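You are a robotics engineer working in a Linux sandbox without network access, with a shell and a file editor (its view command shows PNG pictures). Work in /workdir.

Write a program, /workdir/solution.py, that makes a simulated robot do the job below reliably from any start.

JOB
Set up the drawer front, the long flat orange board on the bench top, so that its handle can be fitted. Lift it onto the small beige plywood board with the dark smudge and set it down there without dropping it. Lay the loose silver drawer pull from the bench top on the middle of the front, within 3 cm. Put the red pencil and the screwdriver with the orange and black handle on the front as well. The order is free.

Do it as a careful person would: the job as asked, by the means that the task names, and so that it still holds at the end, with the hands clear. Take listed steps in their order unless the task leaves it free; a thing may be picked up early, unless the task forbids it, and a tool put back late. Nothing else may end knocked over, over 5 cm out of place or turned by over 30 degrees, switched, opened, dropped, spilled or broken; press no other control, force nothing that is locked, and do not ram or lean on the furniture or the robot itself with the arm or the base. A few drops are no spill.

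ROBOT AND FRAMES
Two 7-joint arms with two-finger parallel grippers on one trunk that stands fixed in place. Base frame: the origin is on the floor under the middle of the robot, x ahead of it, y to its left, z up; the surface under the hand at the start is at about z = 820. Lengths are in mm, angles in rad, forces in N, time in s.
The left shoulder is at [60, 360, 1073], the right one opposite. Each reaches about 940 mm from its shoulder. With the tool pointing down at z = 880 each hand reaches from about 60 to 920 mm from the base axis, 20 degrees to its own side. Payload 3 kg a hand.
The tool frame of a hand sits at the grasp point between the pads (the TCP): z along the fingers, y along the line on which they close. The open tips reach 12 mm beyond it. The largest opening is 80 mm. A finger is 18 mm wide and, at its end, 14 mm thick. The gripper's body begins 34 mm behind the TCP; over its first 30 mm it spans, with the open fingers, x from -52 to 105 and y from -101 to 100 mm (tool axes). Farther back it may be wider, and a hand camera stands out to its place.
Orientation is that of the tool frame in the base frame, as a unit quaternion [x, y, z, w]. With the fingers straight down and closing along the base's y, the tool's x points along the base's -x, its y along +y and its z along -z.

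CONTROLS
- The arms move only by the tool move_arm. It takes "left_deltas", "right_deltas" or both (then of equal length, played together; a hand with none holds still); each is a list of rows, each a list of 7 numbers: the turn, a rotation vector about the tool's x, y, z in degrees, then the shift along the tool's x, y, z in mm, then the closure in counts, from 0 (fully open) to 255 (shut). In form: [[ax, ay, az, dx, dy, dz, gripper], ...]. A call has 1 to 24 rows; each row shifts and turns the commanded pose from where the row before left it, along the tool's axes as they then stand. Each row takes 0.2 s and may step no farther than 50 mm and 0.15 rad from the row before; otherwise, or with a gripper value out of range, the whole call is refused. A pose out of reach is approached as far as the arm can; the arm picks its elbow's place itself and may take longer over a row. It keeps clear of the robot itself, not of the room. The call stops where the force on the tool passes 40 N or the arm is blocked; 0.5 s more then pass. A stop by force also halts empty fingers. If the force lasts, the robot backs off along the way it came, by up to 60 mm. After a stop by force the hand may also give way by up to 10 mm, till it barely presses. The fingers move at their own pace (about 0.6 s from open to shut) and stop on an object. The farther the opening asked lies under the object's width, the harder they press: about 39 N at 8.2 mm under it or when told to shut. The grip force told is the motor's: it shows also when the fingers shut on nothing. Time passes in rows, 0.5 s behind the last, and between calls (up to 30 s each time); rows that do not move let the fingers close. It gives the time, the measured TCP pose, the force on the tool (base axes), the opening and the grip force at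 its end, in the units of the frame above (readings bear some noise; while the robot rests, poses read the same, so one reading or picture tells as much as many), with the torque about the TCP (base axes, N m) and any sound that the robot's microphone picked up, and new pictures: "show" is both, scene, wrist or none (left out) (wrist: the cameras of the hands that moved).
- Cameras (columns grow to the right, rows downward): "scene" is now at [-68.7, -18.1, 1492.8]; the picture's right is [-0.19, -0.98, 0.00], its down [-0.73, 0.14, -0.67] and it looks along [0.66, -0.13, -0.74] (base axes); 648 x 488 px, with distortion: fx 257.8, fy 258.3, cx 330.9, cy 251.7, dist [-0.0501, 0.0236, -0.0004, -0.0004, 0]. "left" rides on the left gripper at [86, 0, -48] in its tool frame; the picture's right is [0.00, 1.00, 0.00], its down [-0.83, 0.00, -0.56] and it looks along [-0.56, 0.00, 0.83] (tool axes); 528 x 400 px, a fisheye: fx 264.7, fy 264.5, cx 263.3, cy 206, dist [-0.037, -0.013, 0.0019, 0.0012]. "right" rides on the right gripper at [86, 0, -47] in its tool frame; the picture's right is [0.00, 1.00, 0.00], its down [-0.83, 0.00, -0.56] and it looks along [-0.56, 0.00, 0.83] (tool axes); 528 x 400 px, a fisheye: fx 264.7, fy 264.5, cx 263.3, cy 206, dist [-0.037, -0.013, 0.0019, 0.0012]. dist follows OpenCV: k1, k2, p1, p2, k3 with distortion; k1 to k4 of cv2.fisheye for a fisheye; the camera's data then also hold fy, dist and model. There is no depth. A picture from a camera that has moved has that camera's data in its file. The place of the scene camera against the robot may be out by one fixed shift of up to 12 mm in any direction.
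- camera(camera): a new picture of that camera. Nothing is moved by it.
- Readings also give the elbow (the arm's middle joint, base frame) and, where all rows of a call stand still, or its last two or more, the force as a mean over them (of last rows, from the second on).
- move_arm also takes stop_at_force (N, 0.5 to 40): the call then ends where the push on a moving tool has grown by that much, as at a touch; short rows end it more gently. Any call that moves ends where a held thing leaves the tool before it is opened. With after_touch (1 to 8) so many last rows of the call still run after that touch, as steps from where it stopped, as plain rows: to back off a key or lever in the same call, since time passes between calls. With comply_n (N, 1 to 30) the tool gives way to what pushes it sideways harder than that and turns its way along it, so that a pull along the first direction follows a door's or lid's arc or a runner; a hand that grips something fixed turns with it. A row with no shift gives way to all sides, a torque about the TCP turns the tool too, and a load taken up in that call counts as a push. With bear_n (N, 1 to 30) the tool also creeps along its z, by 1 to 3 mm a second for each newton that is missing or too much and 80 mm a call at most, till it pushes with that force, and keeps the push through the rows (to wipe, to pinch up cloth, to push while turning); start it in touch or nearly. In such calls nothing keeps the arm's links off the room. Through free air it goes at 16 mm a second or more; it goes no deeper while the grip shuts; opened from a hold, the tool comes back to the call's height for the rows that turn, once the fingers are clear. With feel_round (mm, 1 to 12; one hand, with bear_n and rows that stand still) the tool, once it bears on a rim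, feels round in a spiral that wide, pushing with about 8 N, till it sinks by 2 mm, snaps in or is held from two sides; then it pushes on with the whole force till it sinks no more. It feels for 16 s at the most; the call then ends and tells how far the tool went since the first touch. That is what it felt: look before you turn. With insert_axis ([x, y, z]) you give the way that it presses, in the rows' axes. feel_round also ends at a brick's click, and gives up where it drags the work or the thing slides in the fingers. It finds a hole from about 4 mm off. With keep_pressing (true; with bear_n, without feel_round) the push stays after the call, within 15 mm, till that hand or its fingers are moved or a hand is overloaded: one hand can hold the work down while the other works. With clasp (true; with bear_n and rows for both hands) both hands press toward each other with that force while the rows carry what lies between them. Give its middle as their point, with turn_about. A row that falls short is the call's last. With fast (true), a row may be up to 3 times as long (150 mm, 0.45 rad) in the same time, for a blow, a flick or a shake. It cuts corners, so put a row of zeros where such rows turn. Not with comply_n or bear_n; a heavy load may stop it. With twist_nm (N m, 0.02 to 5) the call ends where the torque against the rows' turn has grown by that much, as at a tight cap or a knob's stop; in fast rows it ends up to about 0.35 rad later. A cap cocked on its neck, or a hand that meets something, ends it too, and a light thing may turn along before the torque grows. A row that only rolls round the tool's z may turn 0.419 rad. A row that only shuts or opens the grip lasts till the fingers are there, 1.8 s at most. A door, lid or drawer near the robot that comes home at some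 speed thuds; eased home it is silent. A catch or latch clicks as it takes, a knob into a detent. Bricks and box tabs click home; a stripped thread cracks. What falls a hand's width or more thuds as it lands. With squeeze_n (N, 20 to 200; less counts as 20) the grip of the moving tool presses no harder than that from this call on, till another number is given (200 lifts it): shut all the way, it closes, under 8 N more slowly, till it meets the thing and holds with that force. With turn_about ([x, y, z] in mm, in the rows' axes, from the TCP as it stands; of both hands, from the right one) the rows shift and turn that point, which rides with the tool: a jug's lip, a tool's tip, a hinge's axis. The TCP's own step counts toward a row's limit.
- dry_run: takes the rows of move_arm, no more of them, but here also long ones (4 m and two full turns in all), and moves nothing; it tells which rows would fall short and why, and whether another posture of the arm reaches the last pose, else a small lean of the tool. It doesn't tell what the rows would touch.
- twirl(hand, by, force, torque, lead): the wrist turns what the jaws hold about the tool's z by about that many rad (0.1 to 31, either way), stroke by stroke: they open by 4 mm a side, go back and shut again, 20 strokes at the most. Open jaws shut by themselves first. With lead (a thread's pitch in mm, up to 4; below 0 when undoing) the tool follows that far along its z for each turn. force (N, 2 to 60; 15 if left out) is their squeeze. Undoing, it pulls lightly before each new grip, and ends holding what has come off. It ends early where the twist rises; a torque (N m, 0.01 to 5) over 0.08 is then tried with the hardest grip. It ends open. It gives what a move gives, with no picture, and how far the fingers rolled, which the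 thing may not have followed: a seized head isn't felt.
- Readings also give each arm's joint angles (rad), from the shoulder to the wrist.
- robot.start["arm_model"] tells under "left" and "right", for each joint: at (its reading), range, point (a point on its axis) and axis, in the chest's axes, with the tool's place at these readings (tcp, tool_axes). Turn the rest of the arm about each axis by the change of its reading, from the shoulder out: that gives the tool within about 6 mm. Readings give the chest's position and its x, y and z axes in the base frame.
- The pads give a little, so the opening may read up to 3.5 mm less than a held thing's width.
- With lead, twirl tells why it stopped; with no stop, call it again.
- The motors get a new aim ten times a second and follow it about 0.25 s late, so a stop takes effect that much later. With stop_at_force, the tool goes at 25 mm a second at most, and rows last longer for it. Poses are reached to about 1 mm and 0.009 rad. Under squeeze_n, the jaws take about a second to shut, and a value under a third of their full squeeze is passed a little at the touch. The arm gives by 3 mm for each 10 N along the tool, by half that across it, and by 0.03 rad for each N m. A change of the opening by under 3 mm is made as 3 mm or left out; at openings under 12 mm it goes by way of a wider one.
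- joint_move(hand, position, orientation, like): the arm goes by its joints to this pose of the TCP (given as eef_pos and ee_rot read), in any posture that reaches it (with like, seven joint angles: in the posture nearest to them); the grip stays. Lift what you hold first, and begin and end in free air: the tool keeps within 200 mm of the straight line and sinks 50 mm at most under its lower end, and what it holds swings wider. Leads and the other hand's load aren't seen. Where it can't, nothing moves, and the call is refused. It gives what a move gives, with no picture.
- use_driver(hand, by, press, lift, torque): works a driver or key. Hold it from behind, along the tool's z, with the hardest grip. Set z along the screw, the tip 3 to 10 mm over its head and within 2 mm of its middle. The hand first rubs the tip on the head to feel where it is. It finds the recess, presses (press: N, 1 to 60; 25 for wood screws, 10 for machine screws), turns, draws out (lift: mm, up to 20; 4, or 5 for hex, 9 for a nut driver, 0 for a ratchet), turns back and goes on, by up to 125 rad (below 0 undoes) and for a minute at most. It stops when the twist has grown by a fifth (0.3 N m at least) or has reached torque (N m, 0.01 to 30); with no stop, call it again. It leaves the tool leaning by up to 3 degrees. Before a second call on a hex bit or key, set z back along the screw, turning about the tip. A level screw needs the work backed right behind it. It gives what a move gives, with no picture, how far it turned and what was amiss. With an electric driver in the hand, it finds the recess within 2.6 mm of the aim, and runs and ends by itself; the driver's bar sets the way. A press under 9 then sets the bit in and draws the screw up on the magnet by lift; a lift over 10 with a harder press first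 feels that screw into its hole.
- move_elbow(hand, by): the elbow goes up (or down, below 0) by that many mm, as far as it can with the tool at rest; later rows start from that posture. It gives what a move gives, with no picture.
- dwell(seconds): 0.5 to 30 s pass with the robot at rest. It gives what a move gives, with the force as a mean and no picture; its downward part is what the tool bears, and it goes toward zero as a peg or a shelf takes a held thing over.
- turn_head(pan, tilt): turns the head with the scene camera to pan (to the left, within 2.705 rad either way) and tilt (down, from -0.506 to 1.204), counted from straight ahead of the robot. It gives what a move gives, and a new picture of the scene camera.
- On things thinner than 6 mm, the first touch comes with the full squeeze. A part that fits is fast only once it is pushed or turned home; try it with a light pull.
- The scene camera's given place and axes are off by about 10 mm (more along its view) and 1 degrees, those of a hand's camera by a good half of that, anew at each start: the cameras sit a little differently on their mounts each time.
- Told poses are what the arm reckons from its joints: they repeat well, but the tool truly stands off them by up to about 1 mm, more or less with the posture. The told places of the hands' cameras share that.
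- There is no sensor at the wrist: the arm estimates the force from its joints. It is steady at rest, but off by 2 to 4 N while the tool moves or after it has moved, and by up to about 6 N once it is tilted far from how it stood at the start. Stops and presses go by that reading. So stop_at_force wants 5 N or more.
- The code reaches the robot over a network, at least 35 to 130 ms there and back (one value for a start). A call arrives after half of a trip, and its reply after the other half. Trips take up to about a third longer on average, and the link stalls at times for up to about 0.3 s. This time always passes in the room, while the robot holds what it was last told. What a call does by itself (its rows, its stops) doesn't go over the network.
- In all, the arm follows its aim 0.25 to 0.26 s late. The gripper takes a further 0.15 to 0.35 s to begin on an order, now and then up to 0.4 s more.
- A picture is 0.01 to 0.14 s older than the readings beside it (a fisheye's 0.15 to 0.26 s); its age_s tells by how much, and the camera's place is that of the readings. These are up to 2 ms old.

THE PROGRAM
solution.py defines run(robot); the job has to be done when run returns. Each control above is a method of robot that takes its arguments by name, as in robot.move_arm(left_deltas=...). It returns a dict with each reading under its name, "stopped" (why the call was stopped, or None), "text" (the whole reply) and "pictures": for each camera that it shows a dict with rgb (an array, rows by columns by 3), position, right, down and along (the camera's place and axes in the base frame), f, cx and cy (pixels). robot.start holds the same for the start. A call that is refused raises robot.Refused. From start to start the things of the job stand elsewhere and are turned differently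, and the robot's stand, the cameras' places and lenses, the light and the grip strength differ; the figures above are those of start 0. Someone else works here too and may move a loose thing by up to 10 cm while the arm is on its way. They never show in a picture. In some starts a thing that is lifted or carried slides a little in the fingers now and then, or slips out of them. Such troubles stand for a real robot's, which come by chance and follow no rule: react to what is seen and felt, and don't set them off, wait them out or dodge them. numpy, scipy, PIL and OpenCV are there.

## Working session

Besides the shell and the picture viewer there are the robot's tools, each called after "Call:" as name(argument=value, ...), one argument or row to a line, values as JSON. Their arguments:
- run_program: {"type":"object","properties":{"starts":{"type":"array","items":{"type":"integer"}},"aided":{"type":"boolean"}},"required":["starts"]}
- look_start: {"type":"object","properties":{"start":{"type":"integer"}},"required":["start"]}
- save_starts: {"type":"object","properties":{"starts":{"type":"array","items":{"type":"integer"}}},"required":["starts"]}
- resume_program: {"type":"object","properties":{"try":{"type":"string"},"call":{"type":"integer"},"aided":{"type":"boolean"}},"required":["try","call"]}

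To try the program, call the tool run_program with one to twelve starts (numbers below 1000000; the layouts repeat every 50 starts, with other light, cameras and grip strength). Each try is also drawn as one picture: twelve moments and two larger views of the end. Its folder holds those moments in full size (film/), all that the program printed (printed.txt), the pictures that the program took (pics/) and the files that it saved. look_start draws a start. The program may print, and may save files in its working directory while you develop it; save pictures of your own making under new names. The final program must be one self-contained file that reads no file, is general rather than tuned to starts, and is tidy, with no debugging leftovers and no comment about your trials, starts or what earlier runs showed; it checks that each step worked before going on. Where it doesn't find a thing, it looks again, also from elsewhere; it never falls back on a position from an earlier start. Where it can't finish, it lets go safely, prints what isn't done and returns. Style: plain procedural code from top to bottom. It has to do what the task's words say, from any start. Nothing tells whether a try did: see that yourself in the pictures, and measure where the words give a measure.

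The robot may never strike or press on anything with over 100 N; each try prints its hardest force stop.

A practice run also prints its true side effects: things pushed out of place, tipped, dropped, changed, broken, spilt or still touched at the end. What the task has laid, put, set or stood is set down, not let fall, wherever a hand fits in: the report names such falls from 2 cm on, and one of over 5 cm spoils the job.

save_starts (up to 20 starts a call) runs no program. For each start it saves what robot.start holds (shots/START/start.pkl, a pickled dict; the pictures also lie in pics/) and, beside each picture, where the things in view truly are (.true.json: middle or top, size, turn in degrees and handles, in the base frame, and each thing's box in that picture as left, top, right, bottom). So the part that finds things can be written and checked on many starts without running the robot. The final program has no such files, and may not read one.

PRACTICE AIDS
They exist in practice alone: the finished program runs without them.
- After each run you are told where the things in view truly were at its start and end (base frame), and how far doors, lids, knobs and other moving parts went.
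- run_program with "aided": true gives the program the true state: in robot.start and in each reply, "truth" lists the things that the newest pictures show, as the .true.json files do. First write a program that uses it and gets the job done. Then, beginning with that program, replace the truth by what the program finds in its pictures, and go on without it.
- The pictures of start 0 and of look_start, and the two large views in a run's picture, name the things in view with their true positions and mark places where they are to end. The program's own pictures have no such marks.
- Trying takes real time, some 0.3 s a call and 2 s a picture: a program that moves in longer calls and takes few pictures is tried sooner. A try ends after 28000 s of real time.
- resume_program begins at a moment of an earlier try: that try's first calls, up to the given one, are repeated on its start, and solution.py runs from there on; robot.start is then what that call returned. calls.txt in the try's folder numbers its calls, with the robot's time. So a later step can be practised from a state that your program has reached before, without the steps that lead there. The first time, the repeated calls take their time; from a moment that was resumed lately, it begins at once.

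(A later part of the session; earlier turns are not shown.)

```bash
cd /workdir && cat src/1_base.py src/2a_camera.py
```

```text
"""Set a drawer front on a plywood board and lay its pull, a pencil and a screwdriver on it.

Lengths are in mm and angles in degrees, in the base frame.
A pose of a hand is [x, y, z, yaw, roll, pitch]; with all angles zero the fingers point down.
A thing is a dict: "at" (x, y of its middle), "turn" (of its long axis) and "base" (z of its underside).
"""
import functools
import itertools

import cv2
import numpy as np
from scipy import ndimage, optimize
from scipy.spatial.transform import Rotation

BENCH = 820.0
WALL_GAP = 126.0  # from the left end of the bench to the wall
SIZE = {"front": (612, 178, 23), "plywood": (240, 140, 18), "pull": (109, 27, 10),
        "pencil": (172, 8, 8), "screwdriver": (204, 34, 31)}
LOOSE = ("pull", "pencil", "screwdriver")
# Where a loose thing may be gripped: x, y and the hand's turn in its own axes, and what that grip costs.
GRIPS = {"pull": [(0, 7, 0, 0), (18, 7, 0, 12), (-18, 7, 0, 12), (48, -10, 90, 60), (-48, -10, 90, 60)],
         "pencil": [(0, 0, 0, 0), (20, 0, 0, 12), (-20, 0, 0, 12), (45, 0, 0, 50), (-45, 0, 0, 50)],
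         "screwdriver": [(-45, 0, 0, 0), (-62, 0, 0, 12)]}
THICKNESS = {"pull": 10, "pencil": 8, "screwdriver": 32}  # between the pads

HANDS = ("left", "right")
SIDE = {"left": 1, "right": -1}
SHOULDER = {"left": np.array([60.0, 360, 1073]), "right": np.array([60.0, -360, 1073])}
PARK = {"left": np.array([440.0, 410, 1240, 0, 0, 0]), "right": np.array([480.0, -360, 1100, 0, 0, 0])}
DOWN = Rotation.from_euler("y", 180, degrees=True)
NEAREST = 335.0  # nearer to its shoulder than this, a low hand folds its wrist over
STRETCH = 697.0  # the farthest that the wrist is sent from the shoulder
GIVE = 0.27  # mm that a fingertip gives sideways for each N
SQUEEZE = 26.0  # N between the hands while they carry the front
STRADDLE = 70.0  # between the jaws' line and the front's end face
ATTEMPTS = 16  # steps that are tried in all

reading = {}  # the newest readings
aim = {}  # the commanded pose of each hand
opening = {}  # the commanded opening of each hand
mount = {}  # correction of each hand camera's place: shift, then turn, in its own axes
missed = {}  # where a close look last failed to show each thing


# ---------------------------------------------------------------- geometry

def spin(turn):
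    c, s = np.cos(np.radians(turn)), np.sin(np.radians(turn))
    return np.array([[c, -s], [s, c]])


def wrap(angle, period=360):
    return (angle + period / 2) % period - period / 2


def bearing(vector):
    return np.degrees(np.arctan2(vector[1], vector[0]))


def to_base(thing, points):
    return np.asarray(points, float) @ spin(thing["turn"]).T + thing["at"]


def to_own(thing, points):
    return (np.asarray(points, float)[..., :2] - thing["at"]) @ spin(thing["turn"])


def outside(name, thing, points):
    """How far each point lies outside the thing's footprint (below 0: inside)."""
    over = np.abs(to_own(thing, points)) - np.array(SIZE[name][:2]) / 2
    return np.linalg.norm(np.maximum(over, 0), axis=-1) + np.minimum(over.max(axis=-1), 0)


def lattice(*ticks):
    return np.array(list(itertools.product(*ticks)), float)


def footprint(name, thing):
    half_length, half_width = np.array(SIZE[name][:2]) / 2
    return to_base(thing, lattice(np.linspace(-half_length, half_length, 13), (-half_width, half_width)))


def top(name, thing):
    return thing["base"] + SIZE[name][2]


def attitude(pose):
    return (Rotation.from_euler("z", pose[3], degrees=True) * DOWN
            * Rotation.from_euler("XY", pose[4:6], degrees=True))


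def in_base(pose, points):
    return attitude(pose).apply(points) + pose[:3]


def raised(pose, by):
    return pose + np.array([0, 0, by, 0, 0, 0])


# ---------------------------------------------------------------- motion

def measured_pose(hand, near_yaw):
    turned = Rotation.from_quat(reading[hand + "_ee_rot"]) * DOWN.inv()
    yaw, roll, pitch = turned.as_euler("ZXY", degrees=True)
    return np.array([*reading[hand + "_eef_pos"], near_yaw + wrap(yaw - near_yaw), -roll, pitch])


def force(hand):
    return np.array(reading[hand + "_wrist_force"])


def row(start, end, width):
    back = attitude(start).inv()
    numbers = [*(back * attitude(end)).as_rotvec(degrees=True), *back.apply(end[:3] - start[:3])]
    return [float(n) for n in numbers] + [int(round(255 * (1 - width / 80)))]


def move(robot, goals, step=40.0, rest=0, pressing=False, **options):
    """Take hands straight to their goal poses, step mm a row. False if a stop ended the move.

    A hand that ends off its goal is taken to be aimed where it stands, unless it is pressing on something.
    """
    ways = [goals[hand] - aim[hand] for hand in goals]
    count = int(np.ceil(max(max(np.linalg.norm(way[:3]) / step, np.abs(way[3:]).sum() / 8, 1) for way in ways)))
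    rows = {}
    for hand, goal in goals.items():
        path = list(np.linspace(aim[hand], goal, count + 1)) + [goal] * rest
        rows[hand + "_deltas"] = [row(a, b, opening[hand]) for a, b in zip(path, path[1:])]
    for first in range(0, count + rest, 24):
        try:
            reading.update(robot.move_arm(**{key: rows[key][first:first + 24] for key in rows}, **options))
        except robot.Refused as refusal:
            print("A move was refused:", refusal)
            reading["stopped"] = "refused"
        if reading["stopped"]:
            break
    for hand, goal in goals.items():
        stands = measured_pose(hand, (aim[hand][3] + goal[3]) / 2)
        astray = not pressing and (np.linalg.norm((stands - goal)[:3]) > 3 or np.abs(stands - goal)[3:].max() > 1.2)
        aim[hand] = stands if reading["stopped"] or astray else np.array(goal, float)
    return not reading["stopped"]


def set_jaws(robot, hand, width):
    opening[hand] = width
    move(robot, {hand: aim[hand]}, rest=2)


def rise(robot, hands):
    """Lift those of the hands that are low until they are above everything on the bench."""
    low = {hand: raised(aim[hand], BENCH + 115 - aim[hand][2]) for hand in hands if aim[hand][2] < BENCH + 105}
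    if low:
        move(robot, low, step=20)


def travel(robot, hand, goal, **options):
    """Send one hand to a pose above the bench, with the other one out of its way."""
    other = "left" if hand == "right" else "right"
    rise(robot, HANDS)
    if np.abs(aim[other] - PARK[other]).max() > 10:
        move(robot, {other: PARK[other]})
    return move(robot, {hand: goal}, **options)


# ---------------------------------------------------------------- cameras

SWEEP = [((640, 260, 1120, 0, 0, 0), (640, -240, 1120, 0, 0, 0)),
         ((660, 200, 1000, -60, 0, 0), (660, -200, 1000, 60, 0, 0)),
         ((600, 300, 1060, 45, 0, 10), (600, -260, 1060, -45, 0, 10)),
         ((520, 240, 1120, 0, 0, 10), (500, -320, 1120, 0, 0, 10))]


def eye(picture, correction=None):
    """The place of the picture's camera and its axes (as rows), with the mount's correction."""
    correction = mount[picture["hand"]] if correction is None else correction
    axes = np.array([picture["right"], picture["down"], picture["along"]])
    tilt = Rotation.from_rotvec(correction[3:], degrees=True).as_matrix()
    return picture["position"] + correction[:3] @ axes, tilt.T @ axes


def sight_lines(picture, points):
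    place, axes = eye(picture)
    return (points - place) @ axes.T


def project(picture, points):
    lines = sight_lines(picture, points)
    sideways = np.linalg.norm(lines[..., :2], axis=-1, keepdims=True) + 1e-9
    angle = np.minimum(np.arctan2(sideways, lines[..., 2:]), 1.5)
    bent = angle * np.polyval([*picture["dist"][::-1], 1], angle ** 2)
    return lines[..., :2] * bent / sideways * (picture["f"], picture["fy"]) + (picture["cx"], picture["cy"])


def sample(picture, points):
    """The log colours that the picture has at a 2-D array of points, and whether it shows each of them."""
    pixels = project(picture, points).astype(np.float32)
    return (cv2.remap(picture["tones"], pixels, None, cv2.INTER_LINEAR),
            cv2.remap(picture["free"], pixels, None, cv2.INTER_NEAREST) > 0)


def develop(picture, hand):
    """Add the log colours, and a mask of what neither the lens's rim nor the camera's own hand hides."""
    picture = dict(picture, hand=hand)
    colours = picture["rgb"].astype(np.float32)
    # Where red is overexposed, it is guessed from green and blue.
    red, green, blue = np.moveaxis(colours, 2, 0)
    colours[..., 0] = np.where(red > 251, np.maximum(red, green * (green / (blue + 1)) ** 1.25), red)
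    picture["tones"] = np.log(cv2.GaussianBlur(colours, (0, 0), 0.6) + 6)
    rows, columns = np.indices(picture["rgb"].shape[:2])
    across, down = (columns - picture["cx"]) / picture["f"], (rows - picture["cy"]) / picture["f"]
    picture["free"] = np.uint8((np.hypot(across, down) < 0.96) & (down < 0.62 - 0.22 * across ** 2))
    inner = opening[hand] / 2
    finger = np.vstack([lattice((-11, 11), (inner - 4, inner + 15), (13,)),
                        lattice((-12, 12), (inner, inner + 28), (-14,)), lattice((-14, 14), (inner + 8, 70), (-34,))])
    for side in (1, -1):
        corners = project(picture, in_base(aim[hand], finger * (1, side, 1)))
        cv2.fillConvexPoly(picture["free"], cv2.convexHull(np.int32(corners)), 0)
    return picture


def snap(robot, hand):
    return develop(robot.camera(camera=hand)["pictures"][hand], hand)


def look_from(robot, poses):
    """Take the left and the right hand to these two poses and give a picture from each."""
    rise(robot, HANDS)
    opening.update(left=80, right=80)
    move(robot, {hand: np.array(pose, float) for hand, pose in zip(HANDS, poses)}, rest=2)
    return [snap(robot, hand) for hand in HANDS]


def plane(z, pitch):
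    """A level grid of points over the working part of the bench; rows run along x, columns along y."""
    x, y = np.meshgrid(np.arange(280, 1020, pitch), np.arange(-780, 640, pitch), indexing="ij")
    return np.dstack([x, y, np.full(x.shape, z)])


def shared_spots(pictures):
    """Spots of the bench's grain found in two pictures each: the two indices and the sight lines in both."""
    grid, half, slack = plane(BENCH, 1.5), 14, 14
    grains, usable = [], []
    for picture in pictures:
        tones, shown = sample(picture, grid)
        green = tones[..., 1]
        grains.append(np.tanh(8 * (cv2.GaussianBlur(green, (0, 0), 1) - cv2.GaussianBlur(green, (0, 0), 4))))
        place = eye(picture)[0]
        steep = np.linalg.norm(grid - place, axis=-1) < 1.7 * (place[2] - BENCH)
        usable.append(ndimage.minimum_filter(shown, 2 * half + 9) & steep)
    matches, wide = [], half + slack
    for first, second in itertools.combinations(range(len(pictures)), 2):
        spots = []
        for i, j in itertools.product(*(range(wide, count - wide, half) for count in grid.shape[:2])):
            if not (usable[first][i, j] and usable[second][i, j]):
                continue
            fit = cv2.matchTemplate(grains[second][i - wide:i + wide + 1, j - wide:j + wide + 1],
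                                    grains[first][i - half:i + half + 1, j - half:j + half + 1], cv2.TM_CCOEFF_NORMED)
            crest = np.maximum(fit - fit.max() + 0.12, 0)
            if fit.max() > 0.55 and np.ptp(np.argwhere(crest), axis=0).max() < 9:
                shift = 1.5 * (np.array(ndimage.center_of_mass(crest)) - slack)
                spots.append((grid[i, j], grid[i, j] + (*shift, 0)))
        if spots:
            here, there = np.swapaxes(spots, 0, 1)
            matches.append((first, second, sight_lines(pictures[first], here), sight_lines(pictures[second], there)))
    return matches


def misfits(correction, pictures, matches):
    """How far apart the shared spots land on the bench with this correction, which is itself held small."""
    gaps = [correction / (15, 15, 15, 1.5, 1.5, 1.5)]
    for first, second, *lines in matches:
        landed = []
        for index, own in zip((first, second), lines):
            place, axes = eye(pictures[index], correction)
            rays = own @ axes
            landed.append(place[:2] + rays[:, :2] * (BENCH - place[2]) / rays[:, 2:])
        gaps.append((landed[0] - landed[1]).ravel())
    return np.concatenate(gaps)


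def fit_mount(hand, pictures):
    """Correct the camera's given place so that its pictures of the bench agree. True if they then do."""
    for scale in (2.0, 0.5):
        matches = shared_spots(pictures)
        fit = optimize.least_squares(misfits, mount[hand], loss="cauchy", f_scale=scale, args=(pictures, matches))
        mount[hand] = fit.x
    return (np.linalg.norm(fit.fun.reshape(-1, 2), axis=1) < 1.5).sum() > 40


def calibrate(robot):
    """Look at the bench from several poses and correct both hand cameras. Gives the pictures, or None."""
    pictures = []
    for lift in (0, 30):
        for poses in SWEEP:
            pictures += look_from(robot, [raised(pose, lift) for pose in poses])
        if all(fit_mount(hand, [picture for picture in pictures if picture["hand"] == hand]) for hand in HANDS):
            return pictures
    return None
```

```bash
cd /workdir && cat src/2b_find.py
```

```text
# ---------------------------------------------------------------- finding things

# The parts that each thing is known by: a rectangle in its own axes (x from, x to, y from, y to), how far to
# either side of its edge colours are compared, and weights of log red, green and blue that make the part stand out.
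STEEL = (-2.5, 0, 2.5)
LOOKS = {"front": [((-306, 306, -89, 89), 6, (8, -8, 0))],
         "plywood": [((-120, 120, -70, 70), 6, (-1, 9, -4.5)), ((-38, 38, -27, 27), 18, (0, -5, 0))],
         "pull": [((-52, 52, 3, 11), 4, STEEL), ((-52, -44, -13, 3), 4, STEEL), ((44, 52, -13, 3), 4, STEEL)],
         "pencil": [((-68, 68, -4, 4), 4, (1.8, -4.5, 2.7))],
         "screwdriver": [((-86, -26, -16, 16), 6, (-1.6, 0, 0)), ((-26, 2, -13, 13), 6, (4, 0, -4)),
                         ((6, 98, -3, 3), 3, (-4.5, 0, 4))]}
LIKENESS = {"front": 0.36, "plywood": 0.42, "pull": 0.3, "pencil": 0.36, "screwdriver": 0.38}  # needed for a find
VIEWS = [((570, 170, 1130, 0, 0, 10), (570, -330, 1130, 0, 0, 10)),
         ((730, 290, 1080, 0, 0, 8), (700, -80, 1050, 0, 0, 8)),
         ((660, 80, 1030, 0, 0, 8), (660, -380, 1060, 0, 0, 8)),
         ((520, 340, 1100, 0, 0, 14), (480, -120, 1060, 0, 0, 12)),
         ((660, 280, 1020, -40, 0, 0), (640, -160, 1020, 40, 0, 0))]


@functools.cache
def probes(name):
    """Pairs of points across the edges of a thing's parts: inner points, outer points, weights, side numbers."""
    pairs = []
    for part, ((x0, x1, y0, y1), reach, weights) in enumerate(LOOKS[name]):
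        corners = np.array([(x0, y0), (x1, y0), (x1, y1), (x0, y1), (x0, y0)], float)
        for side, (start, end) in enumerate(zip(corners, corners[1:]), 4 * part):
            length = np.linalg.norm(end - start)
            outward = reach * spin(-90) @ (end - start) / length
            for spot, share in itertools.product(np.linspace(start, end, int(length / 5) + 2)[1:-1], (0.4, 1)):
                pairs.append((spot - share * outward, spot + share * outward, weights, side))
    return [np.array(column) for column in zip(*pairs)]


def probe_points(name, thing, place):
    """The probes in the base frame, and which pairs of them are of use to a camera at that place."""
    inner, outer, _, sides = probes(name)
    own, camera, over = np.array([inner, outer]), to_own(thing, place), place[2] - top(name, thing)
    heights = top(name, thing) - (name in LOOSE) * SIZE[name][2] / 2 + own[..., 0] * thing.get("slope", 0)
    useful = np.ones(len(sides), bool)
    if name == "front":
        # A side face in view blurs the edge of the top face.
        outward = (outer - inner) / np.linalg.norm(outer - inner, axis=1, keepdims=True)
        useful = (outward * (camera - outer)).sum(axis=1) < 0.15 * over
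    if name == "screwdriver":
        # It is round, so its bands bulge toward the camera, and it slopes down to its tip.
        bulge = np.isin(sides, (1, 3, 7)) * np.sqrt(np.maximum(15 ** 2 - own[..., 1] ** 2, 0))
        section = np.dstack([own[..., 1], bulge]) @ spin(bearing((camera[1], over)) - 90).T
        own[..., 1], heights = section[..., 0], heights + section[..., 1] - 0.07 * (own[..., 0] + 55)
    return np.dstack([to_base(thing, own), heights]), useful


def contrasts(name, thing, pictures):
    """How well each pair of probes shows the edge that the thing would have there, and whether it is in view."""
    total, trust = 0, 0
    for picture in pictures:
        place = eye(picture)[0]
        points, useful = probe_points(name, thing, place)
        tones, shown = sample(picture, points)
        weight = (useful & shown.all(axis=0)) * (300 / np.linalg.norm(points[0] - place, axis=1)) ** 6
        total = total + weight * np.tanh(((tones[0] - tones[1]) * probes(name)[2]).sum(axis=1))
        trust = trust + weight
    seen = trust > 0.01
    return np.where(seen, total / np.maximum(trust, 0.01), 0), seen


def likeness(name, thing, pictures, whole=True):
    """The mean of the thing's edge contrast and that of its faintest side; with whole, most of it must be in view."""
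    contrast, seen = contrasts(name, thing, pictures)
    sides = probes(name)[3]
    telling = [side for side in set(sides) if (sides == side).sum() >= 6 and not (name == "screwdriver" and side % 2)]
    means = [contrast[chosen].mean() for side in telling if (chosen := seen & (sides == side)).sum() >= 6]
    if not means or whole and (seen.mean() < 0.7 or len(means) < len(telling)):
        return 0.0
    return (contrast[seen].mean() + min(means)) / 2


def refine(name, thing, pictures, tipping=False):
    """Shift and turn the thing till its edges lie on those in the pictures; with tipping it may also rise and tip."""
    def moved(by):
        changed = dict(thing, at=thing["at"] + by[:2], turn=thing["turn"] + by[2] * 115 / SIZE[name][0])
        if tipping:
            changed.update(base=thing["base"] + by[3], slope=by[4] / 300)
        return changed

    by = np.zeros(5 if tipping else 3)
    for step in (3, 1.5):
        simplex = by + step * np.vstack([np.zeros(len(by)), np.eye(len(by))])
        by = optimize.minimize(lambda trial: -contrasts(name, moved(trial), pictures)[0].mean(), by,
                               method="Nelder-Mead", options={"initial_simplex": simplex, "xatol": 0.2, "fatol": 1}).x
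    return moved(by)


def surface(points, things):
    """The height of the bench or board that a loose thing would lie on at each point."""
    heights = np.full(np.shape(points)[:-1], BENCH)
    for name in ("plywood", "front"):
        if name in things:
            heights = np.where(outside(name, things[name], points) < 0, top(name, things[name]), heights)
    return heights


def candidates(name, picture, base, things):
    """The few places and turns at which the picture looks most like the thing lying at that height."""
    pitch, step = (2.5, 5) if name in LOOSE else (5.0, 2)
    grid = plane(base + SIZE[name][2] * (0.5 if name in LOOSE else 1), pitch)
    tones, shown = sample(picture, grid)
    to_camera = eye(picture)[0] - grid
    allowed = shown & (np.linalg.norm(to_camera, axis=-1) < 1.9 * to_camera[..., 2])
    if name in LOOSE:
        above = grid + to_camera * 30 / to_camera[..., 2:]
        allowed &= (surface(grid, things) == base) & (surface(above, things) <= base)
    if allowed.sum() < 50:
        return []
    nearest = ndimage.distance_transform_edt(~shown, return_distances=False, return_indices=True)
    tones = tones[tuple(nearest)] - np.median(tones[allowed], axis=0)

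    inner, outer, weights, _ = probes(name)
    cues, layers = np.unique(weights, axis=0, return_inverse=True)
    half = int(np.linalg.norm(outer, axis=1).max() / pitch) + 1
    rows, columns = ndimage.find_objects(allowed.astype(int))[0]
    maps = np.pad(np.clip(tones @ cues.T, -1, 1.3).astype(np.float32), ((half, half), (half, half), (0, 0)), "edge")
    maps = maps[rows.start:rows.stop + 2 * half, columns.start:columns.stop + 2 * half]
    turns = np.arange(0, 360 if name in ("pull", "screwdriver") else 180, step)
    fits = []
    for turn in turns:
        stencil = np.zeros((2 * half + 1, 2 * half + 1, len(cues)), np.float32)
        for points, sign in ((inner, 1), (outer, -1)):
            cells = np.rint(points @ spin(turn).T / pitch).astype(int) + half
            np.add.at(stencil, (*cells.T, layers.ravel()), sign)
        fits.append(cv2.matchTemplate(maps, stencil, cv2.TM_CCORR))
    fits, spots = np.array(fits), grid[rows, columns, :2]
    best = np.where(allowed[rows, columns], fits.max(axis=0), -np.inf)
    found = []
    for _ in range(8):
        i, j = np.unravel_index(best.argmax(), best.shape)
        found.append({"at": spots[i, j], "turn": float(turns[fits[:, i, j].argmax()]), "base": base})
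        best[np.linalg.norm(spots - spots[i, j], axis=-1) < 45] = -np.inf
    return found


def find(name, pictures, things):
    """The thing as the pictures show it, or None. A loose thing may lie on the boards that are among the things."""
    levels = [BENCH]
    if name == "front":
        levels.append(BENCH + SIZE["plywood"][2])
    elif name in LOOSE:
        levels += [top(board, things[board]) for board in ("plywood", "front") if board in things]
    rough = [thing for picture in pictures for base in levels for thing in candidates(name, picture, base, things)]
    rough = sorted(rough, key=lambda thing: -contrasts(name, thing, pictures)[0].mean())[:8]
    if name in things:
        rough.append(things[name])
    best = max((refine(name, thing, pictures, tipping=name == "front") for thing in rough),
               key=lambda thing: likeness(name, thing, pictures), default=None)
    if best is None or likeness(name, best, pictures) < LIKENESS[name]:
        return None
    level = min(levels, key=lambda base: abs(base - best["base"]))
    if name == "front" and abs(best["slope"]) < 0.03:
        best = refine(name, dict(best, base=level, slope=0), pictures)
    return best


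def shifted_by(old, new):
    return np.linalg.norm(new["at"] - old["at"]) + abs(wrap(new["turn"] - old["turn"], 180))


def find_again(name, thing, pictures):
    """The thing fitted to close pictures, which may show only a part of it; None if it seems to have left its place.

    Glare can hide a thing from one view, so one that was missed at this very place and has since been seen there
    again is taken to be there.
    """
    seen = refine(name, thing, pictures)
    if shifted_by(thing, seen) < 12 and likeness(name, seen, pictures, whole=False) > 0.25:
        return seen
    if name in missed and shifted_by(thing, missed[name]) < 8:
        return thing
    missed[name] = thing
    return None


def find_wall(pictures):
    """The y of the wall on the left, from where the bench's wood gives way to grey; or None."""
    for picture in pictures:
        grid = plane(BENCH, 2.0)[160:335, 540:]
        tones, shown = sample(picture, grid)
        warmth = tones[..., 0] - tones[..., 2]
        fall = np.median((warmth[:, :-4] - warmth[:, 4:]) * (shown[:, :-4] & shown[:, 4:]), axis=0)
        if picture["hand"] == "left" and fall.max() > 0.1:
            return grid[0, fall.argmax() + 2, 1] + WALL_GAP
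    return None


def covers(front, plywood):
    """Whether the front rests on the plywood, which it then hides."""
    return front["base"] > BENCH + 4 and outside("front", front, footprint("plywood", plywood)).min() < 0


def survey(robot, known):
    """Look from one pair of poses after another till all things are seen. Gives those that were."""
    pictures, things = look_from(robot, VIEWS[0]), {}
    for poses in VIEWS[1:]:
        pictures += look_from(robot, poses)
        for name in [name for name in SIZE if name not in things]:
            if name == "plywood" and name in known and "front" in things and covers(things["front"], known[name]):
                things[name] = known[name]
            elif seen := find(name, pictures, {**known, **things}):
                things[name] = seen
        if len(things) == len(SIZE):
            break
    return things
```

```bash
cd /workdir && cat src/3_plan.py src/4_job.py src/9_debug.py build.sh
```

```text
# ---------------------------------------------------------------- planning

PALM = np.vstack([lattice((-52, -30, -8, 14, 36), np.linspace(-101, 101, 11), (-34,)),
                  lattice((58, 82, 105), (-22, 0, 22), (-34,))])
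WRIST = np.vstack([PALM - (0, 0, 50), lattice((-55, 55), (-55, 55), (-130, -270))])


def finger_points(width):
    inner = width / 2
    one = np.vstack([lattice((-9, 0, 9), (inner, inner + 7, inner + 14), (12, 0)),
                     lattice((-10, 10), (inner + 27,), (-18,))])
    return np.vstack([one, one * (1, -1, 1)])


def room(points, things, above=2.0):
    """The least sideways gap between the points and the things that they are not well above."""
    gaps = [100.0]
    for name, thing in things.items():
        low = points[points[:, 2] < top(name, thing) + above]
        if len(low):
            gaps.append(outside(name, thing, low).min())
    return min(gaps)


def wall_room(pose, wall):
    return wall - in_base(pose, np.vstack([PALM, WRIST]))[:, 1].max()


def reachable(hand, pose):
    """Whether the arm holds this pose with some reach and some wrist turn to spare."""
    way = pose[:3] - SHOULDER[hand]
    tool = attitude(pose).apply([0, 0, 1.0])
    flange = way - 207 * tool
    along = flange @ tool
    stretch = np.hypot(along, np.linalg.norm(flange - along * tool) - 88)
    twist = SIDE[hand] * (pose[3] - bearing(flange))
    return stretch < STRETCH and np.linalg.norm(way[:2]) > NEAREST and -150 < twist < 95


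def without(things, *names):
    return {name: thing for name, thing in things.items() if name not in names}


def corner_poses(front, diagonal, gap=0.0):
    """Poses in which the open jaws straddle two opposite corners of the front, gap mm off its faces.

    With diagonal 1 the left hand has the near corner, with -1 the far one.
    """
    c, s = np.cos(np.radians(STRADDLE)), np.sin(np.radians(STRADDLE))
    half_length, half_width = np.array(SIZE["front"][:2]) / 2 + gap
    spot = np.array([half_length - 40 * s + 9 * c, diagonal * (half_width - 40 * c + 9 * s)])
    yaw = front["turn"] - 90 - diagonal * (90 - STRADDLE)
    heights = {hand: front["base"] + 14.5 + SIDE[hand] * spot[0] * front.get("slope", 0) for hand in HANDS}
    return {hand: np.array([*to_base(front, SIDE[hand] * spot), heights[hand], yaw, 0, 0]) for hand in HANDS}


def in_the_way(front, goal, diagonal, things):
    """The loose things that the fingers would meet, or that the front would cover or crowd at its goal."""
    fingers = np.vstack([in_base(pose, finger_points(80)) for place in (front, goal)
                         for pose in corner_poses(place, diagonal, 7).values()])
    names = []
    for name in LOOSE:
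        if name in things and things[name]["base"] < top("front", front) - 2:
            thing = things[name]
            if (outside("front", goal, footprint(name, thing)).min() < 8
                    or outside("front", goal, to_base(thing, GRIPS[name][0][:2])) < THICKNESS[name] / 2 + 44
                    or room(fingers, {name: thing}) < 4):
                names.append(name)
    return names


def plan_front(things, wall):
    """Choose the corners to hold and the front's place on the plywood, as central as wall and things allow.

    Gives the diagonal, that place, and the loose things that have to be moved first; or None.
    """
    front, plywood = things["front"], things["plywood"]
    best, least = None, np.inf
    shifts = lattice(range(-48, 49, 8), range(-64, 17, 8), range(-28, 29, 4))
    costs = np.linalg.norm(shifts[:, :2], axis=1) ** 1.3 / 2 + np.abs(shifts[:, 2])
    for diagonal in (1, -1):
        poses = corner_poses(front, diagonal, 7)
        gap = room(in_base(poses["left"], finger_points(80)), {"plywood": plywood})
        if gap < 0 or not all(reachable(hand, poses[hand]) for hand in HANDS):
            continue
        for index in np.argsort(costs):
            cost = costs[index] + 4 * max(0, 10 - gap)
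            if cost >= least:
                break
            goal = {"at": plywood["at"] + shifts[index, :2], "turn": 90 + shifts[index, 2],
                    "base": top("plywood", plywood)}
            ends = corner_poses(goal, diagonal, 6)
            if (outside("plywood", plywood, goal["at"]) > -28 or wall_room(ends["left"], wall) < 10
                    or footprint("front", goal)[:, 1].max() > wall - 12
                    or not all(reachable(hand, ends[hand]) for hand in HANDS)):
                continue
            blockers = in_the_way(front, goal, diagonal, things)
            if cost + 70 * len(blockers) < least:
                best, least = (diagonal, goal, blockers), cost + 70 * len(blockers)
    return best


def places_on_front(name, things):
    """Places on the front for a loose thing, each with a cost: the pull in the middle, the tools beside it."""
    front = things["front"]
    middle = {"at": front["at"], "turn": front["turn"], "base": top("front", front)}
    taken = {other: thing for other, thing in without(things, name).items() if thing["base"] >= middle["base"] - 2}
    spots = [(0, 0)]
    if name != "pull":
        taken.setdefault("pull", middle)
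        spots = lattice((-180, -150, -120, 120, 150, 180), (0,))
    places = []
    for spot, turn in itertools.product(spots, range(0, 360, 15)):
        place = dict(middle, at=to_base(front, spot), turn=front["turn"] + turn)
        points = footprint(name, place)
        if outside("front", front, points).max() < -18 and all(
                outside(other, thing, points).min() > 22 for other, thing in taken.items()):
            wrong_side = spot[0] * (1 if name == "screwdriver" else -1) < 0
            leverage = np.linalg.norm(to_base(place, GRIPS[name][0][:2]) - things["plywood"]["at"])
            places.append((0.3 * abs(wrap(turn, 180)) + 0.12 * leverage + 25 * wrong_side, place))
    return places


def places_aside(name, things, diagonal, goal, wall):
    """Free places on the bench, behind the front's goal, for a loose thing that is in the way."""
    thing, places = things[name], []
    for x, y, turn in lattice(range(150, 291, 35), range(-240, 241, 40), range(-90, 91, 30)):
        place = {"at": goal["at"] + (x, y), "turn": thing["turn"] + turn, "base": BENCH}
        points = footprint(name, place)
        if (points[:, 1].max() < wall - WALL_GAP - 30 and outside("front", goal, points).min() > 50
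                and all(outside(other, things[other], points).min() > 45 for other in without(things, name))
                and not in_the_way(things["front"], goal, diagonal, {name: place})):
            places.append((0.1 * np.linalg.norm(place["at"] - thing["at"]), place))
    return sorted(places, key=lambda entry: entry[0])[:60]


def grip_pose(name, thing, spot, yaw, roll, pitch):
    """The pose that has the thing between the pads at that spot, the fingertips just above what it lies on."""
    pose = np.array([0, 0, 0, yaw, roll, pitch], float)
    height = 0.7 - in_base(pose, finger_points(THICKNESS[name] + 8))[:, 2].min()
    height = max(height, SIZE[name][2] / 2 + 0.5)
    tool = attitude(pose).apply([0, 0, 1.0])
    pose[:2] = to_base(thing, spot) + tool[:2] / tool[2] * (height - SIZE[name][2] / 2)
    pose[2] = thing["base"] + height
    return pose


def carried(pose, thing, place, turn):
    """Where a hand that took the thing in this pose stands once the thing is at the place."""
    spot = to_base(place, to_own(thing, pose))
    return np.array([*spot, pose[2] + place["base"] - thing["base"], pose[3] + turn, *pose[4:]])


def hand_fits(hand, pose, width, things, wall):
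    if not (reachable(hand, pose) and reachable(hand, raised(pose, 60))) or wall_room(pose, wall) < 12:
        return False
    palm = in_base(pose, PALM)
    return (palm[:, 2].min() > BENCH + 6 and room(palm, things, 3.5) > 12
            and room(in_base(pose, finger_points(width)), things, -1) > 3)


def grip_choices(name, thing):
    """All ways to take a loose thing, cheapest first: upright and with room between the pads is best."""
    rolls = (0, 8, -8, 16, -16, 22, -22) if name == "screwdriver" else (0, 6, -6)
    choices = []
    for hand, (*spot, turn, cost), half_turns, roll, pitch, play in itertools.product(
            HANDS, GRIPS[name], (-1, 0, 1), rolls, (0, -8, 8, -16, 16, -24, -32, -40), (18, 10)):
        yaw = wrap(thing["turn"] + turn, 180) + 180 * half_turns
        twist = abs(yaw - bearing(thing["at"] - SHOULDER[hand][:2]))
        cost += (15 * (hand == "right") + 0.1 * twist + 0.8 * abs(pitch) + 4 * (18 - play)
                 + (1.5 if name == "screwdriver" else 4) * abs(roll))
        if twist < 160:
            choices.append((cost, hand, THICKNESS[name] + play, spot, yaw, roll, pitch))
    return sorted(choices)


def plan_transfer(name, things, places, wall):
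    """Choose the hand, its grip and one of the places; None if no way is free and within reach."""
    thing, others = things[name], without(things, name)
    best, least = None, np.inf
    for cost, hand, width, *grip in grip_choices(name, thing):
        if cost + min((entry[0] for entry in places), default=np.inf) >= least:
            break
        take = grip_pose(name, thing, *grip)
        if not hand_fits(hand, take, width, others, wall):
            continue
        load = attitude(take).inv().apply(np.insert(footprint(name, thing), 2, thing["base"], axis=1) - take[:3])
        for place_cost, place in places:
            turn = wrap(place["turn"] - thing["turn"])
            put = carried(take, thing, place, turn)
            total = cost + place_cost + 0.08 * abs(turn)
            if total < least and hand_fits(hand, put, width, others, wall) and all(
                    wall_room(pose, wall) > 12 and in_base(pose, load)[:, 1].max() < wall - 15
                    and reachable(hand, pose) for pose in np.linspace(take, put, 12)):
                best, least = {"hand": hand, "take": take, "put": put, "load": load, "width": width}, total
    return best


# ---------------------------------------------------------------- the front

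def press(robot, inward, wanted, tries, tolerance=2.5):
    """Creep the left hand along inward and the right one against it till each pushes with the wanted force."""
    for attempt in range(tries + 1):
        pushes = {hand: -SIDE[hand] * force(hand)[:2] @ inward for hand in HANDS}
        if attempt == tries or all(abs(wanted - push) < tolerance for push in pushes.values()):
            return min(pushes.values()) > wanted / 2
        goals = {}
        for hand, push in pushes.items():
            creep = np.clip(GIVE * (wanted - push), -2, 3.5)
            goals[hand] = aim[hand] + np.r_[SIDE[hand] * creep * inward, 0, 0, 0, 0]
        if not move(robot, goals, step=1.5, pressing=True):
            return False


def borne():
    return -(force("left")[2] + force("right")[2])


def holding_front(turn):
    squeeze = (force("left") - force("right"))[:2] @ spin(turn)[:, 0] / 2
    return squeeze > SQUEEZE / 2 and borne() > 6


def move_both(robot, by, step):
    return move(robot, {hand: raised(aim[hand], by) for hand in HANDS}, step=step, pressing=True)


def let_go_of_front(robot, turn, diagonal):
    """Lower the front till something else bears it, then draw both hands off its corners."""
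    for _ in range(28):
        if borne() < 1.5 or min(reading[hand + "_eef_pos"][2] for hand in HANDS) < BENCH + 13:
            break
        if not move_both(robot, -1.5, 1):
            break
    goals = {hand: measured_pose(hand, aim[hand][3]) + np.r_[SIDE[hand] * spin(turn) @ (6, 6 * diagonal), 0, 0, 0, 0]
             for hand in HANDS}
    move(robot, goals, step=2)
    rise(robot, HANDS)


def carry_route(front, goal, diagonal):
    """Places of the front on its way, bowed away from the robot where a hand would pass too near its shoulder."""
    count = int(np.ceil(max(np.linalg.norm(goal["at"] - front["at"]) / 55, abs(goal["turn"] - front["turn"]) / 4, 1)))
    route = []
    for part in np.linspace(0, 1, count + 1)[1:]:
        place = {key: front[key] + part * (goal[key] - front[key]) for key in ("at", "turn", "base")}
        while part < 1 and min(np.linalg.norm(pose[:2] - SHOULDER[hand][:2])
                               for hand, pose in corner_poses(place, diagonal).items()) < NEAREST + 10:
            place["at"] = place["at"] + (3, 0)
        route.append(place)
    return route


def carry_front(robot, front, goal, diagonal):
    """Clasp the front by two opposite corners, lift it over and set it down. True if it was held all the way."""
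    poses = corner_poses(front, diagonal, 7)
    if not (move(robot, {hand: raised(poses[hand], 36) for hand in HANDS}, step=25)
            and move(robot, poses, step=4, stop_at_force=8)):
        rise(robot, HANDS)
        return False
    turn = front["turn"]
    held = press(robot, -diagonal * spin(turn)[:, 1], 8, 10) and press(robot, -spin(turn)[:, 0], SQUEEZE, 10)
    if held:
        # A slight twist keeps the second finger of each hand on the long side, so that the front can't roll.
        move(robot, {hand: aim[hand] + (0, 0, 0, diagonal, 0, 0) for hand in HANDS}, pressing=True)
        front = dict(front, at=np.mean([reading[hand + "_eef_pos"][:2] for hand in HANDS], axis=0))
        height = corner_poses(goal, diagonal)["left"][2] + 19
        held = (move(robot, {hand: raised(aim[hand], height - aim[hand][2]) for hand in HANDS}, step=4, pressing=True)
                and holding_front(turn))
    for place in carry_route(front, goal, diagonal):
        if not held:
            break
        press(robot, -spin(turn)[:, 0], SQUEEZE, 1, tolerance=3.5)
        level = dict(place, base=front["base"])
        goals = {hand: carried(aim[hand], front, level, place["turn"] - turn) for hand in HANDS}
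        front, turn = place, place["turn"]
        held = move(robot, goals, step=8, pressing=True) and holding_front(turn)
    if held:
        move_both(robot, -10, 2.5)
    let_go_of_front(robot, turn, diagonal)
    return held


def set_front(robot, things, wall):
    """One attempt at the front, or at clearing a loose thing out of its way. False if no way to do so is found."""
    plan = plan_front(things, wall)
    if plan is None:
        return False
    diagonal, goal, blockers = plan
    if blockers:
        return any(transfer(robot, name, things, places_aside(name, things, diagonal, goal, wall), wall)
                   for name in blockers)
    pictures = look_from(robot, [raised(pose, 190) for pose in corner_poses(things["front"], diagonal, 7).values()])
    if not all(find_again(name, things[name], pictures) for name in ("front", "plywood")):
        print("A board is not where it was seen; looking again.")
    elif not carry_front(robot, things["front"], goal, diagonal):
        print("The hold on the front failed; looking again.")
    return True


# ---------------------------------------------------------------- the loose things

def gripping(hand, name):
    return THICKNESS[name] * 0.7 - 3.5 < reading[hand + "_gripper_width"] < THICKNESS[name] + 6


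def pick_up(robot, name, thing, plan):
    """Come down on a loose thing in stages, looking at it each time, and grip it. True if it is then held."""
    hand, take = plan["hand"], plan["take"]
    opening[hand] = 80
    if not travel(robot, hand, raised(take, 95)):
        return False
    for height in (95, 50):
        move(robot, {hand: raised(take, height)}, step=15, rest=2)
        seen = find_again(name, thing, [snap(robot, hand)])
        if seen is None:
            print("The %s is not where it was seen; looking again." % name)
            return False
        take, thing = carried(take, thing, seen, seen["turn"] - thing["turn"]), seen
    set_jaws(robot, hand, plan["width"])
    move(robot, {hand: raised(take, 40)}, step=10)
    move(robot, {hand: take}, step=3.5, stop_at_force=7)
    if aim[hand][2] > take[2] + 4:
        print("The fingers met something above the %s; looking again." % name)
        return False
    set_jaws(robot, hand, 0)
    if not gripping(hand, name):
        print("The fingers missed the %s; looking again." % name)
        set_jaws(robot, hand, plan["width"])
        return False
    return True


def carry(robot, name, things, plan):
    """Take a held thing to above its place, just clear of what it passes over. True if it is still held there."""
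    hand, put = plan["hand"], plan["put"]
    hang = plan["take"][2] - things[name]["base"]
    points = np.vstack([plan["load"], finger_points(THICKNESS[name])])
    stops = np.linspace(aim[hand], put, 5)
    for start, end in zip(stops, stops[1:]):
        swept = np.vstack([in_base(pose, points) for pose in np.linspace(start, end, 8)])
        height = hang + 8 + max([BENCH + 15] + [top(other, thing) for other, thing in without(things, name).items()
                                                if outside(other, thing, swept).min() < 15])
        for pose, step in ((start, 10), (end, 16)):
            goal = raised(pose, height - pose[2])
            if np.abs(goal - aim[hand]).max() > 0.5 and not (move(robot, {hand: goal}, step) and gripping(hand, name)):
                return False
    return True


def transfer(robot, name, things, places, wall):
    """One attempt to take a loose thing and lay it at one of the places. False if no way to do so is found."""
    plan = plan_transfer(name, things, places, wall)
    if plan is None:
        return False
    hand = plan["hand"]
    if pick_up(robot, name, things[name], plan):
        if carry(robot, name, things, plan):
            move(robot, {hand: plan["put"]}, step=2, stop_at_force=6)
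        else:
            print("The %s was not carried to its place; looking again." % name)
            if reading[hand + "_gripper_width"] > 2:
                move(robot, {hand: raised(aim[hand], plan["take"][2] - aim[hand][2])}, step=3, stop_at_force=6)
        set_jaws(robot, hand, plan["width"])
    rise(robot, [hand])
    return True


# ---------------------------------------------------------------- the job

def is_done(name, things):
    if not {name, "front", "plywood"} <= things.keys():
        return False
    thing, front = things[name], things["front"]
    if front["slope"] or front["base"] != top("plywood", things["plywood"]):
        return False
    if name == "front":
        return True
    if thing["base"] != top("front", front):
        return False
    if name == "pull":
        return np.linalg.norm(thing["at"] - front["at"]) < 18
    return outside("front", front, footprint(name, thing)).max() < 0


def do_next(robot, left, things, wall):
    """One attempt at the first open step that can be done. False if there is none."""
    if "front" in left:
        return "front" in things and "plywood" in things and set_front(robot, things, wall)
    return any(transfer(robot, name, things, places_on_front(name, things), wall) for name in left if name in things)


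def work(robot):
    """Look, do the next open step, and look again, until all is seen in place. Gives what is left to do."""
    left = ["front", *LOOSE]
    pictures = calibrate(robot)
    wall = pictures and find_wall(pictures)
    if wall is None:
        print("The bench top and its left end were not made out.")
        return left
    known, idle = {}, 0
    for attempts_left in range(ATTEMPTS, -1, -1):
        things = survey(robot, known)
        known.update(things)
        left = [name for name in ("front", *LOOSE) if not is_done(name, things)]
        if not left or not attempts_left:
            break
        idle = 0 if do_next(robot, left, things, wall) else idle + 1
        if idle == 2:
            print("What is left is not seen, or can't be reached safely.")
            break
    return left


def run(robot):
    reading.update(robot.start)
    for hand in HANDS:
        aim[hand], opening[hand], mount[hand] = measured_pose(hand, 0), 80, np.zeros(6)
    left = work(robot)
    rise(robot, HANDS)
    print("Not done: " + ", ".join(left) + "." if left else "The front is on the plywood with all three things on it.")


import pickle
np.set_printoptions(precision=1,suppress=True,linewidth=220)
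_TN={'taped drawer front':'front','plywood board':'plywood','drawer pull':'pull','pencil':'pencil','cross screwdriver':'screwdriver'}
_run=run
def run(robot):
    log=open('log.txt','w'); pics=[]; last={}; st={'el':0,'n':0}
    import inspect
    class W:
        start=robot.start; Refused=robot.Refused
        def __getattr__(s,k):
            def f(**kw):
                r=getattr(robot,k)(**kw); st['n']+=1
                who='/'.join(x.function for x in inspect.stack(0)[1:5][::-1] if x.function not in('move','run','work','<listcomp>','<genexpr>'))
                if k=='camera':
                    p=dict(r['pictures'][kw['camera']]); p.pop('rgb'); p.update(truth=r.get('truth'),hand=kw['camera'],who=who,n=st['n'],aim={h:aim[h].copy() for h in aim},opening=dict(opening)); pics.append(p)
                    log.write('%d cam %s %s\n'%(st['n'],kw['camera'],who))
                elif 'left_elbow' in r:
                    st['el']=max(st['el'],r['left_elbow'][1])
                    hs=[h for h in HANDS if h+'_deltas' in kw] or HANDS; old=dict(reading); reading.update(r)
                    log.write('%d %.1f %s '%(st['n'],r['time_s'],who)+' | '.join('%s %s F%s w%.1f q57%s ely%d'%(h[0],measured_pose(h,aim[h][3]),force(h),r[h+'_gripper_width'],np.array(r[h+'_joint angles'][3:]),r[h+'_elbow'][1]) for h in hs)+' '+(r['stopped'] or '')[:110]+''.join(' <'+l+'>' for l in r['text'].split('\n') if not l.startswith(('left','right','chest','head','time','stop')))+'\n'); reading.clear(); reading.update(old)
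                if k=='camera':
                  for t in r.get('truth') or []:
                    n=_TN.get(t['name'])
                    if n:
                        v=np.array(t['centre']+[t['yaw'],t['tilt']])
                        if n not in last or np.abs(v-last[n]).max()>1.5: log.write('   TRUTH %s %s\n'%(n,v))
                        last[n]=v
                log.flush(); return r
            return f
    g=globals()
    def wrapf(name):
        f=g[name]
        def w(*a,**k):
            r=f(*a,**k); log.write('   %s %s -> %s\n'%(name,a[0] if isinstance(a[0],str) else '',{k:v for k,v in r.items() if k!='load'} if isinstance(r,dict) else r)); return r
        g[name]=w
    for n in ('plan_front','plan_transfer','find_wall'): wrapf(n)
    f0=g['find']
    def f1(name,ps,th):
        r=f0(name,ps,th); e=''
        if r is not None and name in last: e='err %s %.1f'%(to_own({'at':last[name][:2],'turn':last[name][3]},r['at']),wrap(r['turn']-last[name][3],180))
        log.write('   FIND %s %d %s\n'%(name,len(ps),'None' if r is None else '%.2f %s %.0f z%.0f %s'%(likeness(name,r,ps),r['at'],r['turn'],r['base'],e))); return r
    g['find']=f1
    f2=g['find_again']
    def f3(name,th,ps):
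        r=f2(name,th,ps); q=refine(name,th,ps); e=''
        if name in last: e='err %s %.1f'%(to_own({'at':last[name][:2],'turn':last[name][3]},q['at']),wrap(q['turn']-last[name][3],180))
        log.write('   AGAIN %s %s %.2f shift %.1f %.1f %s\n'%(name,'None' if r is None else 'ok',likeness(name,q,ps,False),np.linalg.norm(q['at']-th['at']),q['turn']-th['turn'],e)); return r
    g['find_again']=f3
    try: _run(W())
    finally:
        pickle.dump(pics,open('pics.pkl','wb')); pickle.dump(mount,open('mount.pkl','wb')); print('max elbow y',st['el'])
#!/bin/sh
cd /workdir; cat src/1_base.py src/2a_camera.py src/2b_find.py src/3_plan.py src/4_job.py > solution.py
[ "$1" = final ] || cat src/9_debug.py >> solution.py
python3 -c "import ast;ast.parse(open('solution.py').read())"; wc -l solution.py
```

```bash
cd /workdir && ls runs | tail -30; cat vd.py; cat stats.py; cat t_front.py
```

```text
012_start0
012_start1
013_start0
013_start13
013_start2
013_start3
013_start4
013_start5
013_start7
013_start8
014_start0
014_start2
014_start5
014_start8
015_start10
015_start11
015_start12
015_start14
015_start4
015_start5
015_start6
015_start9
016_start15
016_start16
016_start17
016_start18
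016_start19
016_start20
016_start21
016_start22
# offline vision dev helpers
import pickle,glob,os,sys,time,numpy as np,cv2
np.set_printoptions(precision=1,suppress=True,linewidth=220)
for f in ['1_base','2a_camera','2b_find','3_plan']:
    if os.path.exists(f'src/{f}.py'): exec(compile(open(f'src/{f}.py').read(),f'src/{f}.py','exec'))
TN={'taped drawer front':'front','plywood board':'plywood','drawer pull':'pull','pencil':'pencil','cross screwdriver':'screwdriver'}
def rawpics(run):
    P=pickle.load(open(run+'/pics.pkl','rb'))
    F=sorted([f for f in glob.glob(run+'/pics/*.png') if not os.path.basename(f).startswith('000')],key=lambda f:int(os.path.basename(f).split('_')[0]))
    assert len(P)==len(F),(run,len(P),len(F))
    for p,f in zip(P,F): p['rgb']=cv2.imread(f)[:,:,::-1].copy(); p['file']=f
    return P
def dev(p):
    aim.update(p['aim']); opening.update(p['opening']); return develop(p,p['hand'])
def true_things(ps):
    T={}
    for p in ps:
        for t in p.get('truth') or []:
            if t['name'] in TN:
                n=TN[t['name']]; b=min((820,838,843,861),key=lambda v:abs(v-t['foot_top_z'][0]))
                T[n]={'at':np.array(t['centre'][:2],float),'turn':t['yaw']%180 if n=='front' else t['yaw'],'base':float(b)}
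    return T
def calibrated(run,redo=False):
    P=rawpics(run); c=run+'/mount.pkl'
    if os.path.exists(c) and not redo: mount.update(pickle.load(open(c,'rb')))
    else:
        for h in HANDS:
            mount[h]=np.zeros(6); fit_mount(h,[dev(p) for p in P if p['hand']==h and 'calibrate' in p['who']])
        pickle.dump(mount,open(c,'wb'))
    return [dev(p) for p in P]
import sys,re,collections,numpy as np
F=collections.defaultdict(list)
for run in sys.argv[1:]:
    L=open(run+'/log.txt').read().split('\n')
    for i,l in enumerate(L):
        m=re.match(r'\s+(FIND|AGAIN) (\w+) (\S+) (\S+)',l)
        if m:
            if 'None' in l or (m[1]=='FIND' and m[3]!='4'): print(run[5:],l.strip(),'|',L[i-1].strip()[:80] if 'TRUTH' in L[i-1] else '')
            if 'None' not in l:
                e=re.search(r'err \[(.*)\]',l); F[m[1],m[2]].append([float(m[4])]+([abs(float(x)) for x in e[1].split()] if e else [0,0]))
        elif 'stopped' in l or '<' in l or '-> None' in l: print(run[5:],l[:110],'...',l[l.find('stopped'):][:130] if 'stopped' in l else l[l.find('<'):][:200])
for k in sorted(F): a=np.array(F[k]); print(k,len(a),'min like %.2f'%a[:,0].min(),'max err',a[:,1:].max(0))
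from vd import *
ims=[]
for run in sys.argv[1:]:
    P=calibrated(run); S=[p for p in P if 'survey' in p['who']]
    for g in (S[:4],S[-4:]):
        t=refine('front',true_things(g)['front'],g,True); c,seen=contrasts('front',t,g); sides=probes('front')[3]
        print(run,'%.2f z%.1f s%.1f'%(likeness('front',t,g),t['base'],t['slope']*300),[(int((seen&(sides==s)).sum()),round(float(c[seen&(sides==s)].mean()),2)) for s in range(4)],'clip %.2f'%(g[1]['rgb'][...,0]>251).mean())
    ims.append(S[1]['rgb'][:,:,::-1])
while len(ims)%3: ims.append(ims[0]*0)
cv2.imwrite('v/a.png',np.vstack([np.hstack(ims[i:i+3]) for i in range(0,len(ims),3)]))
```

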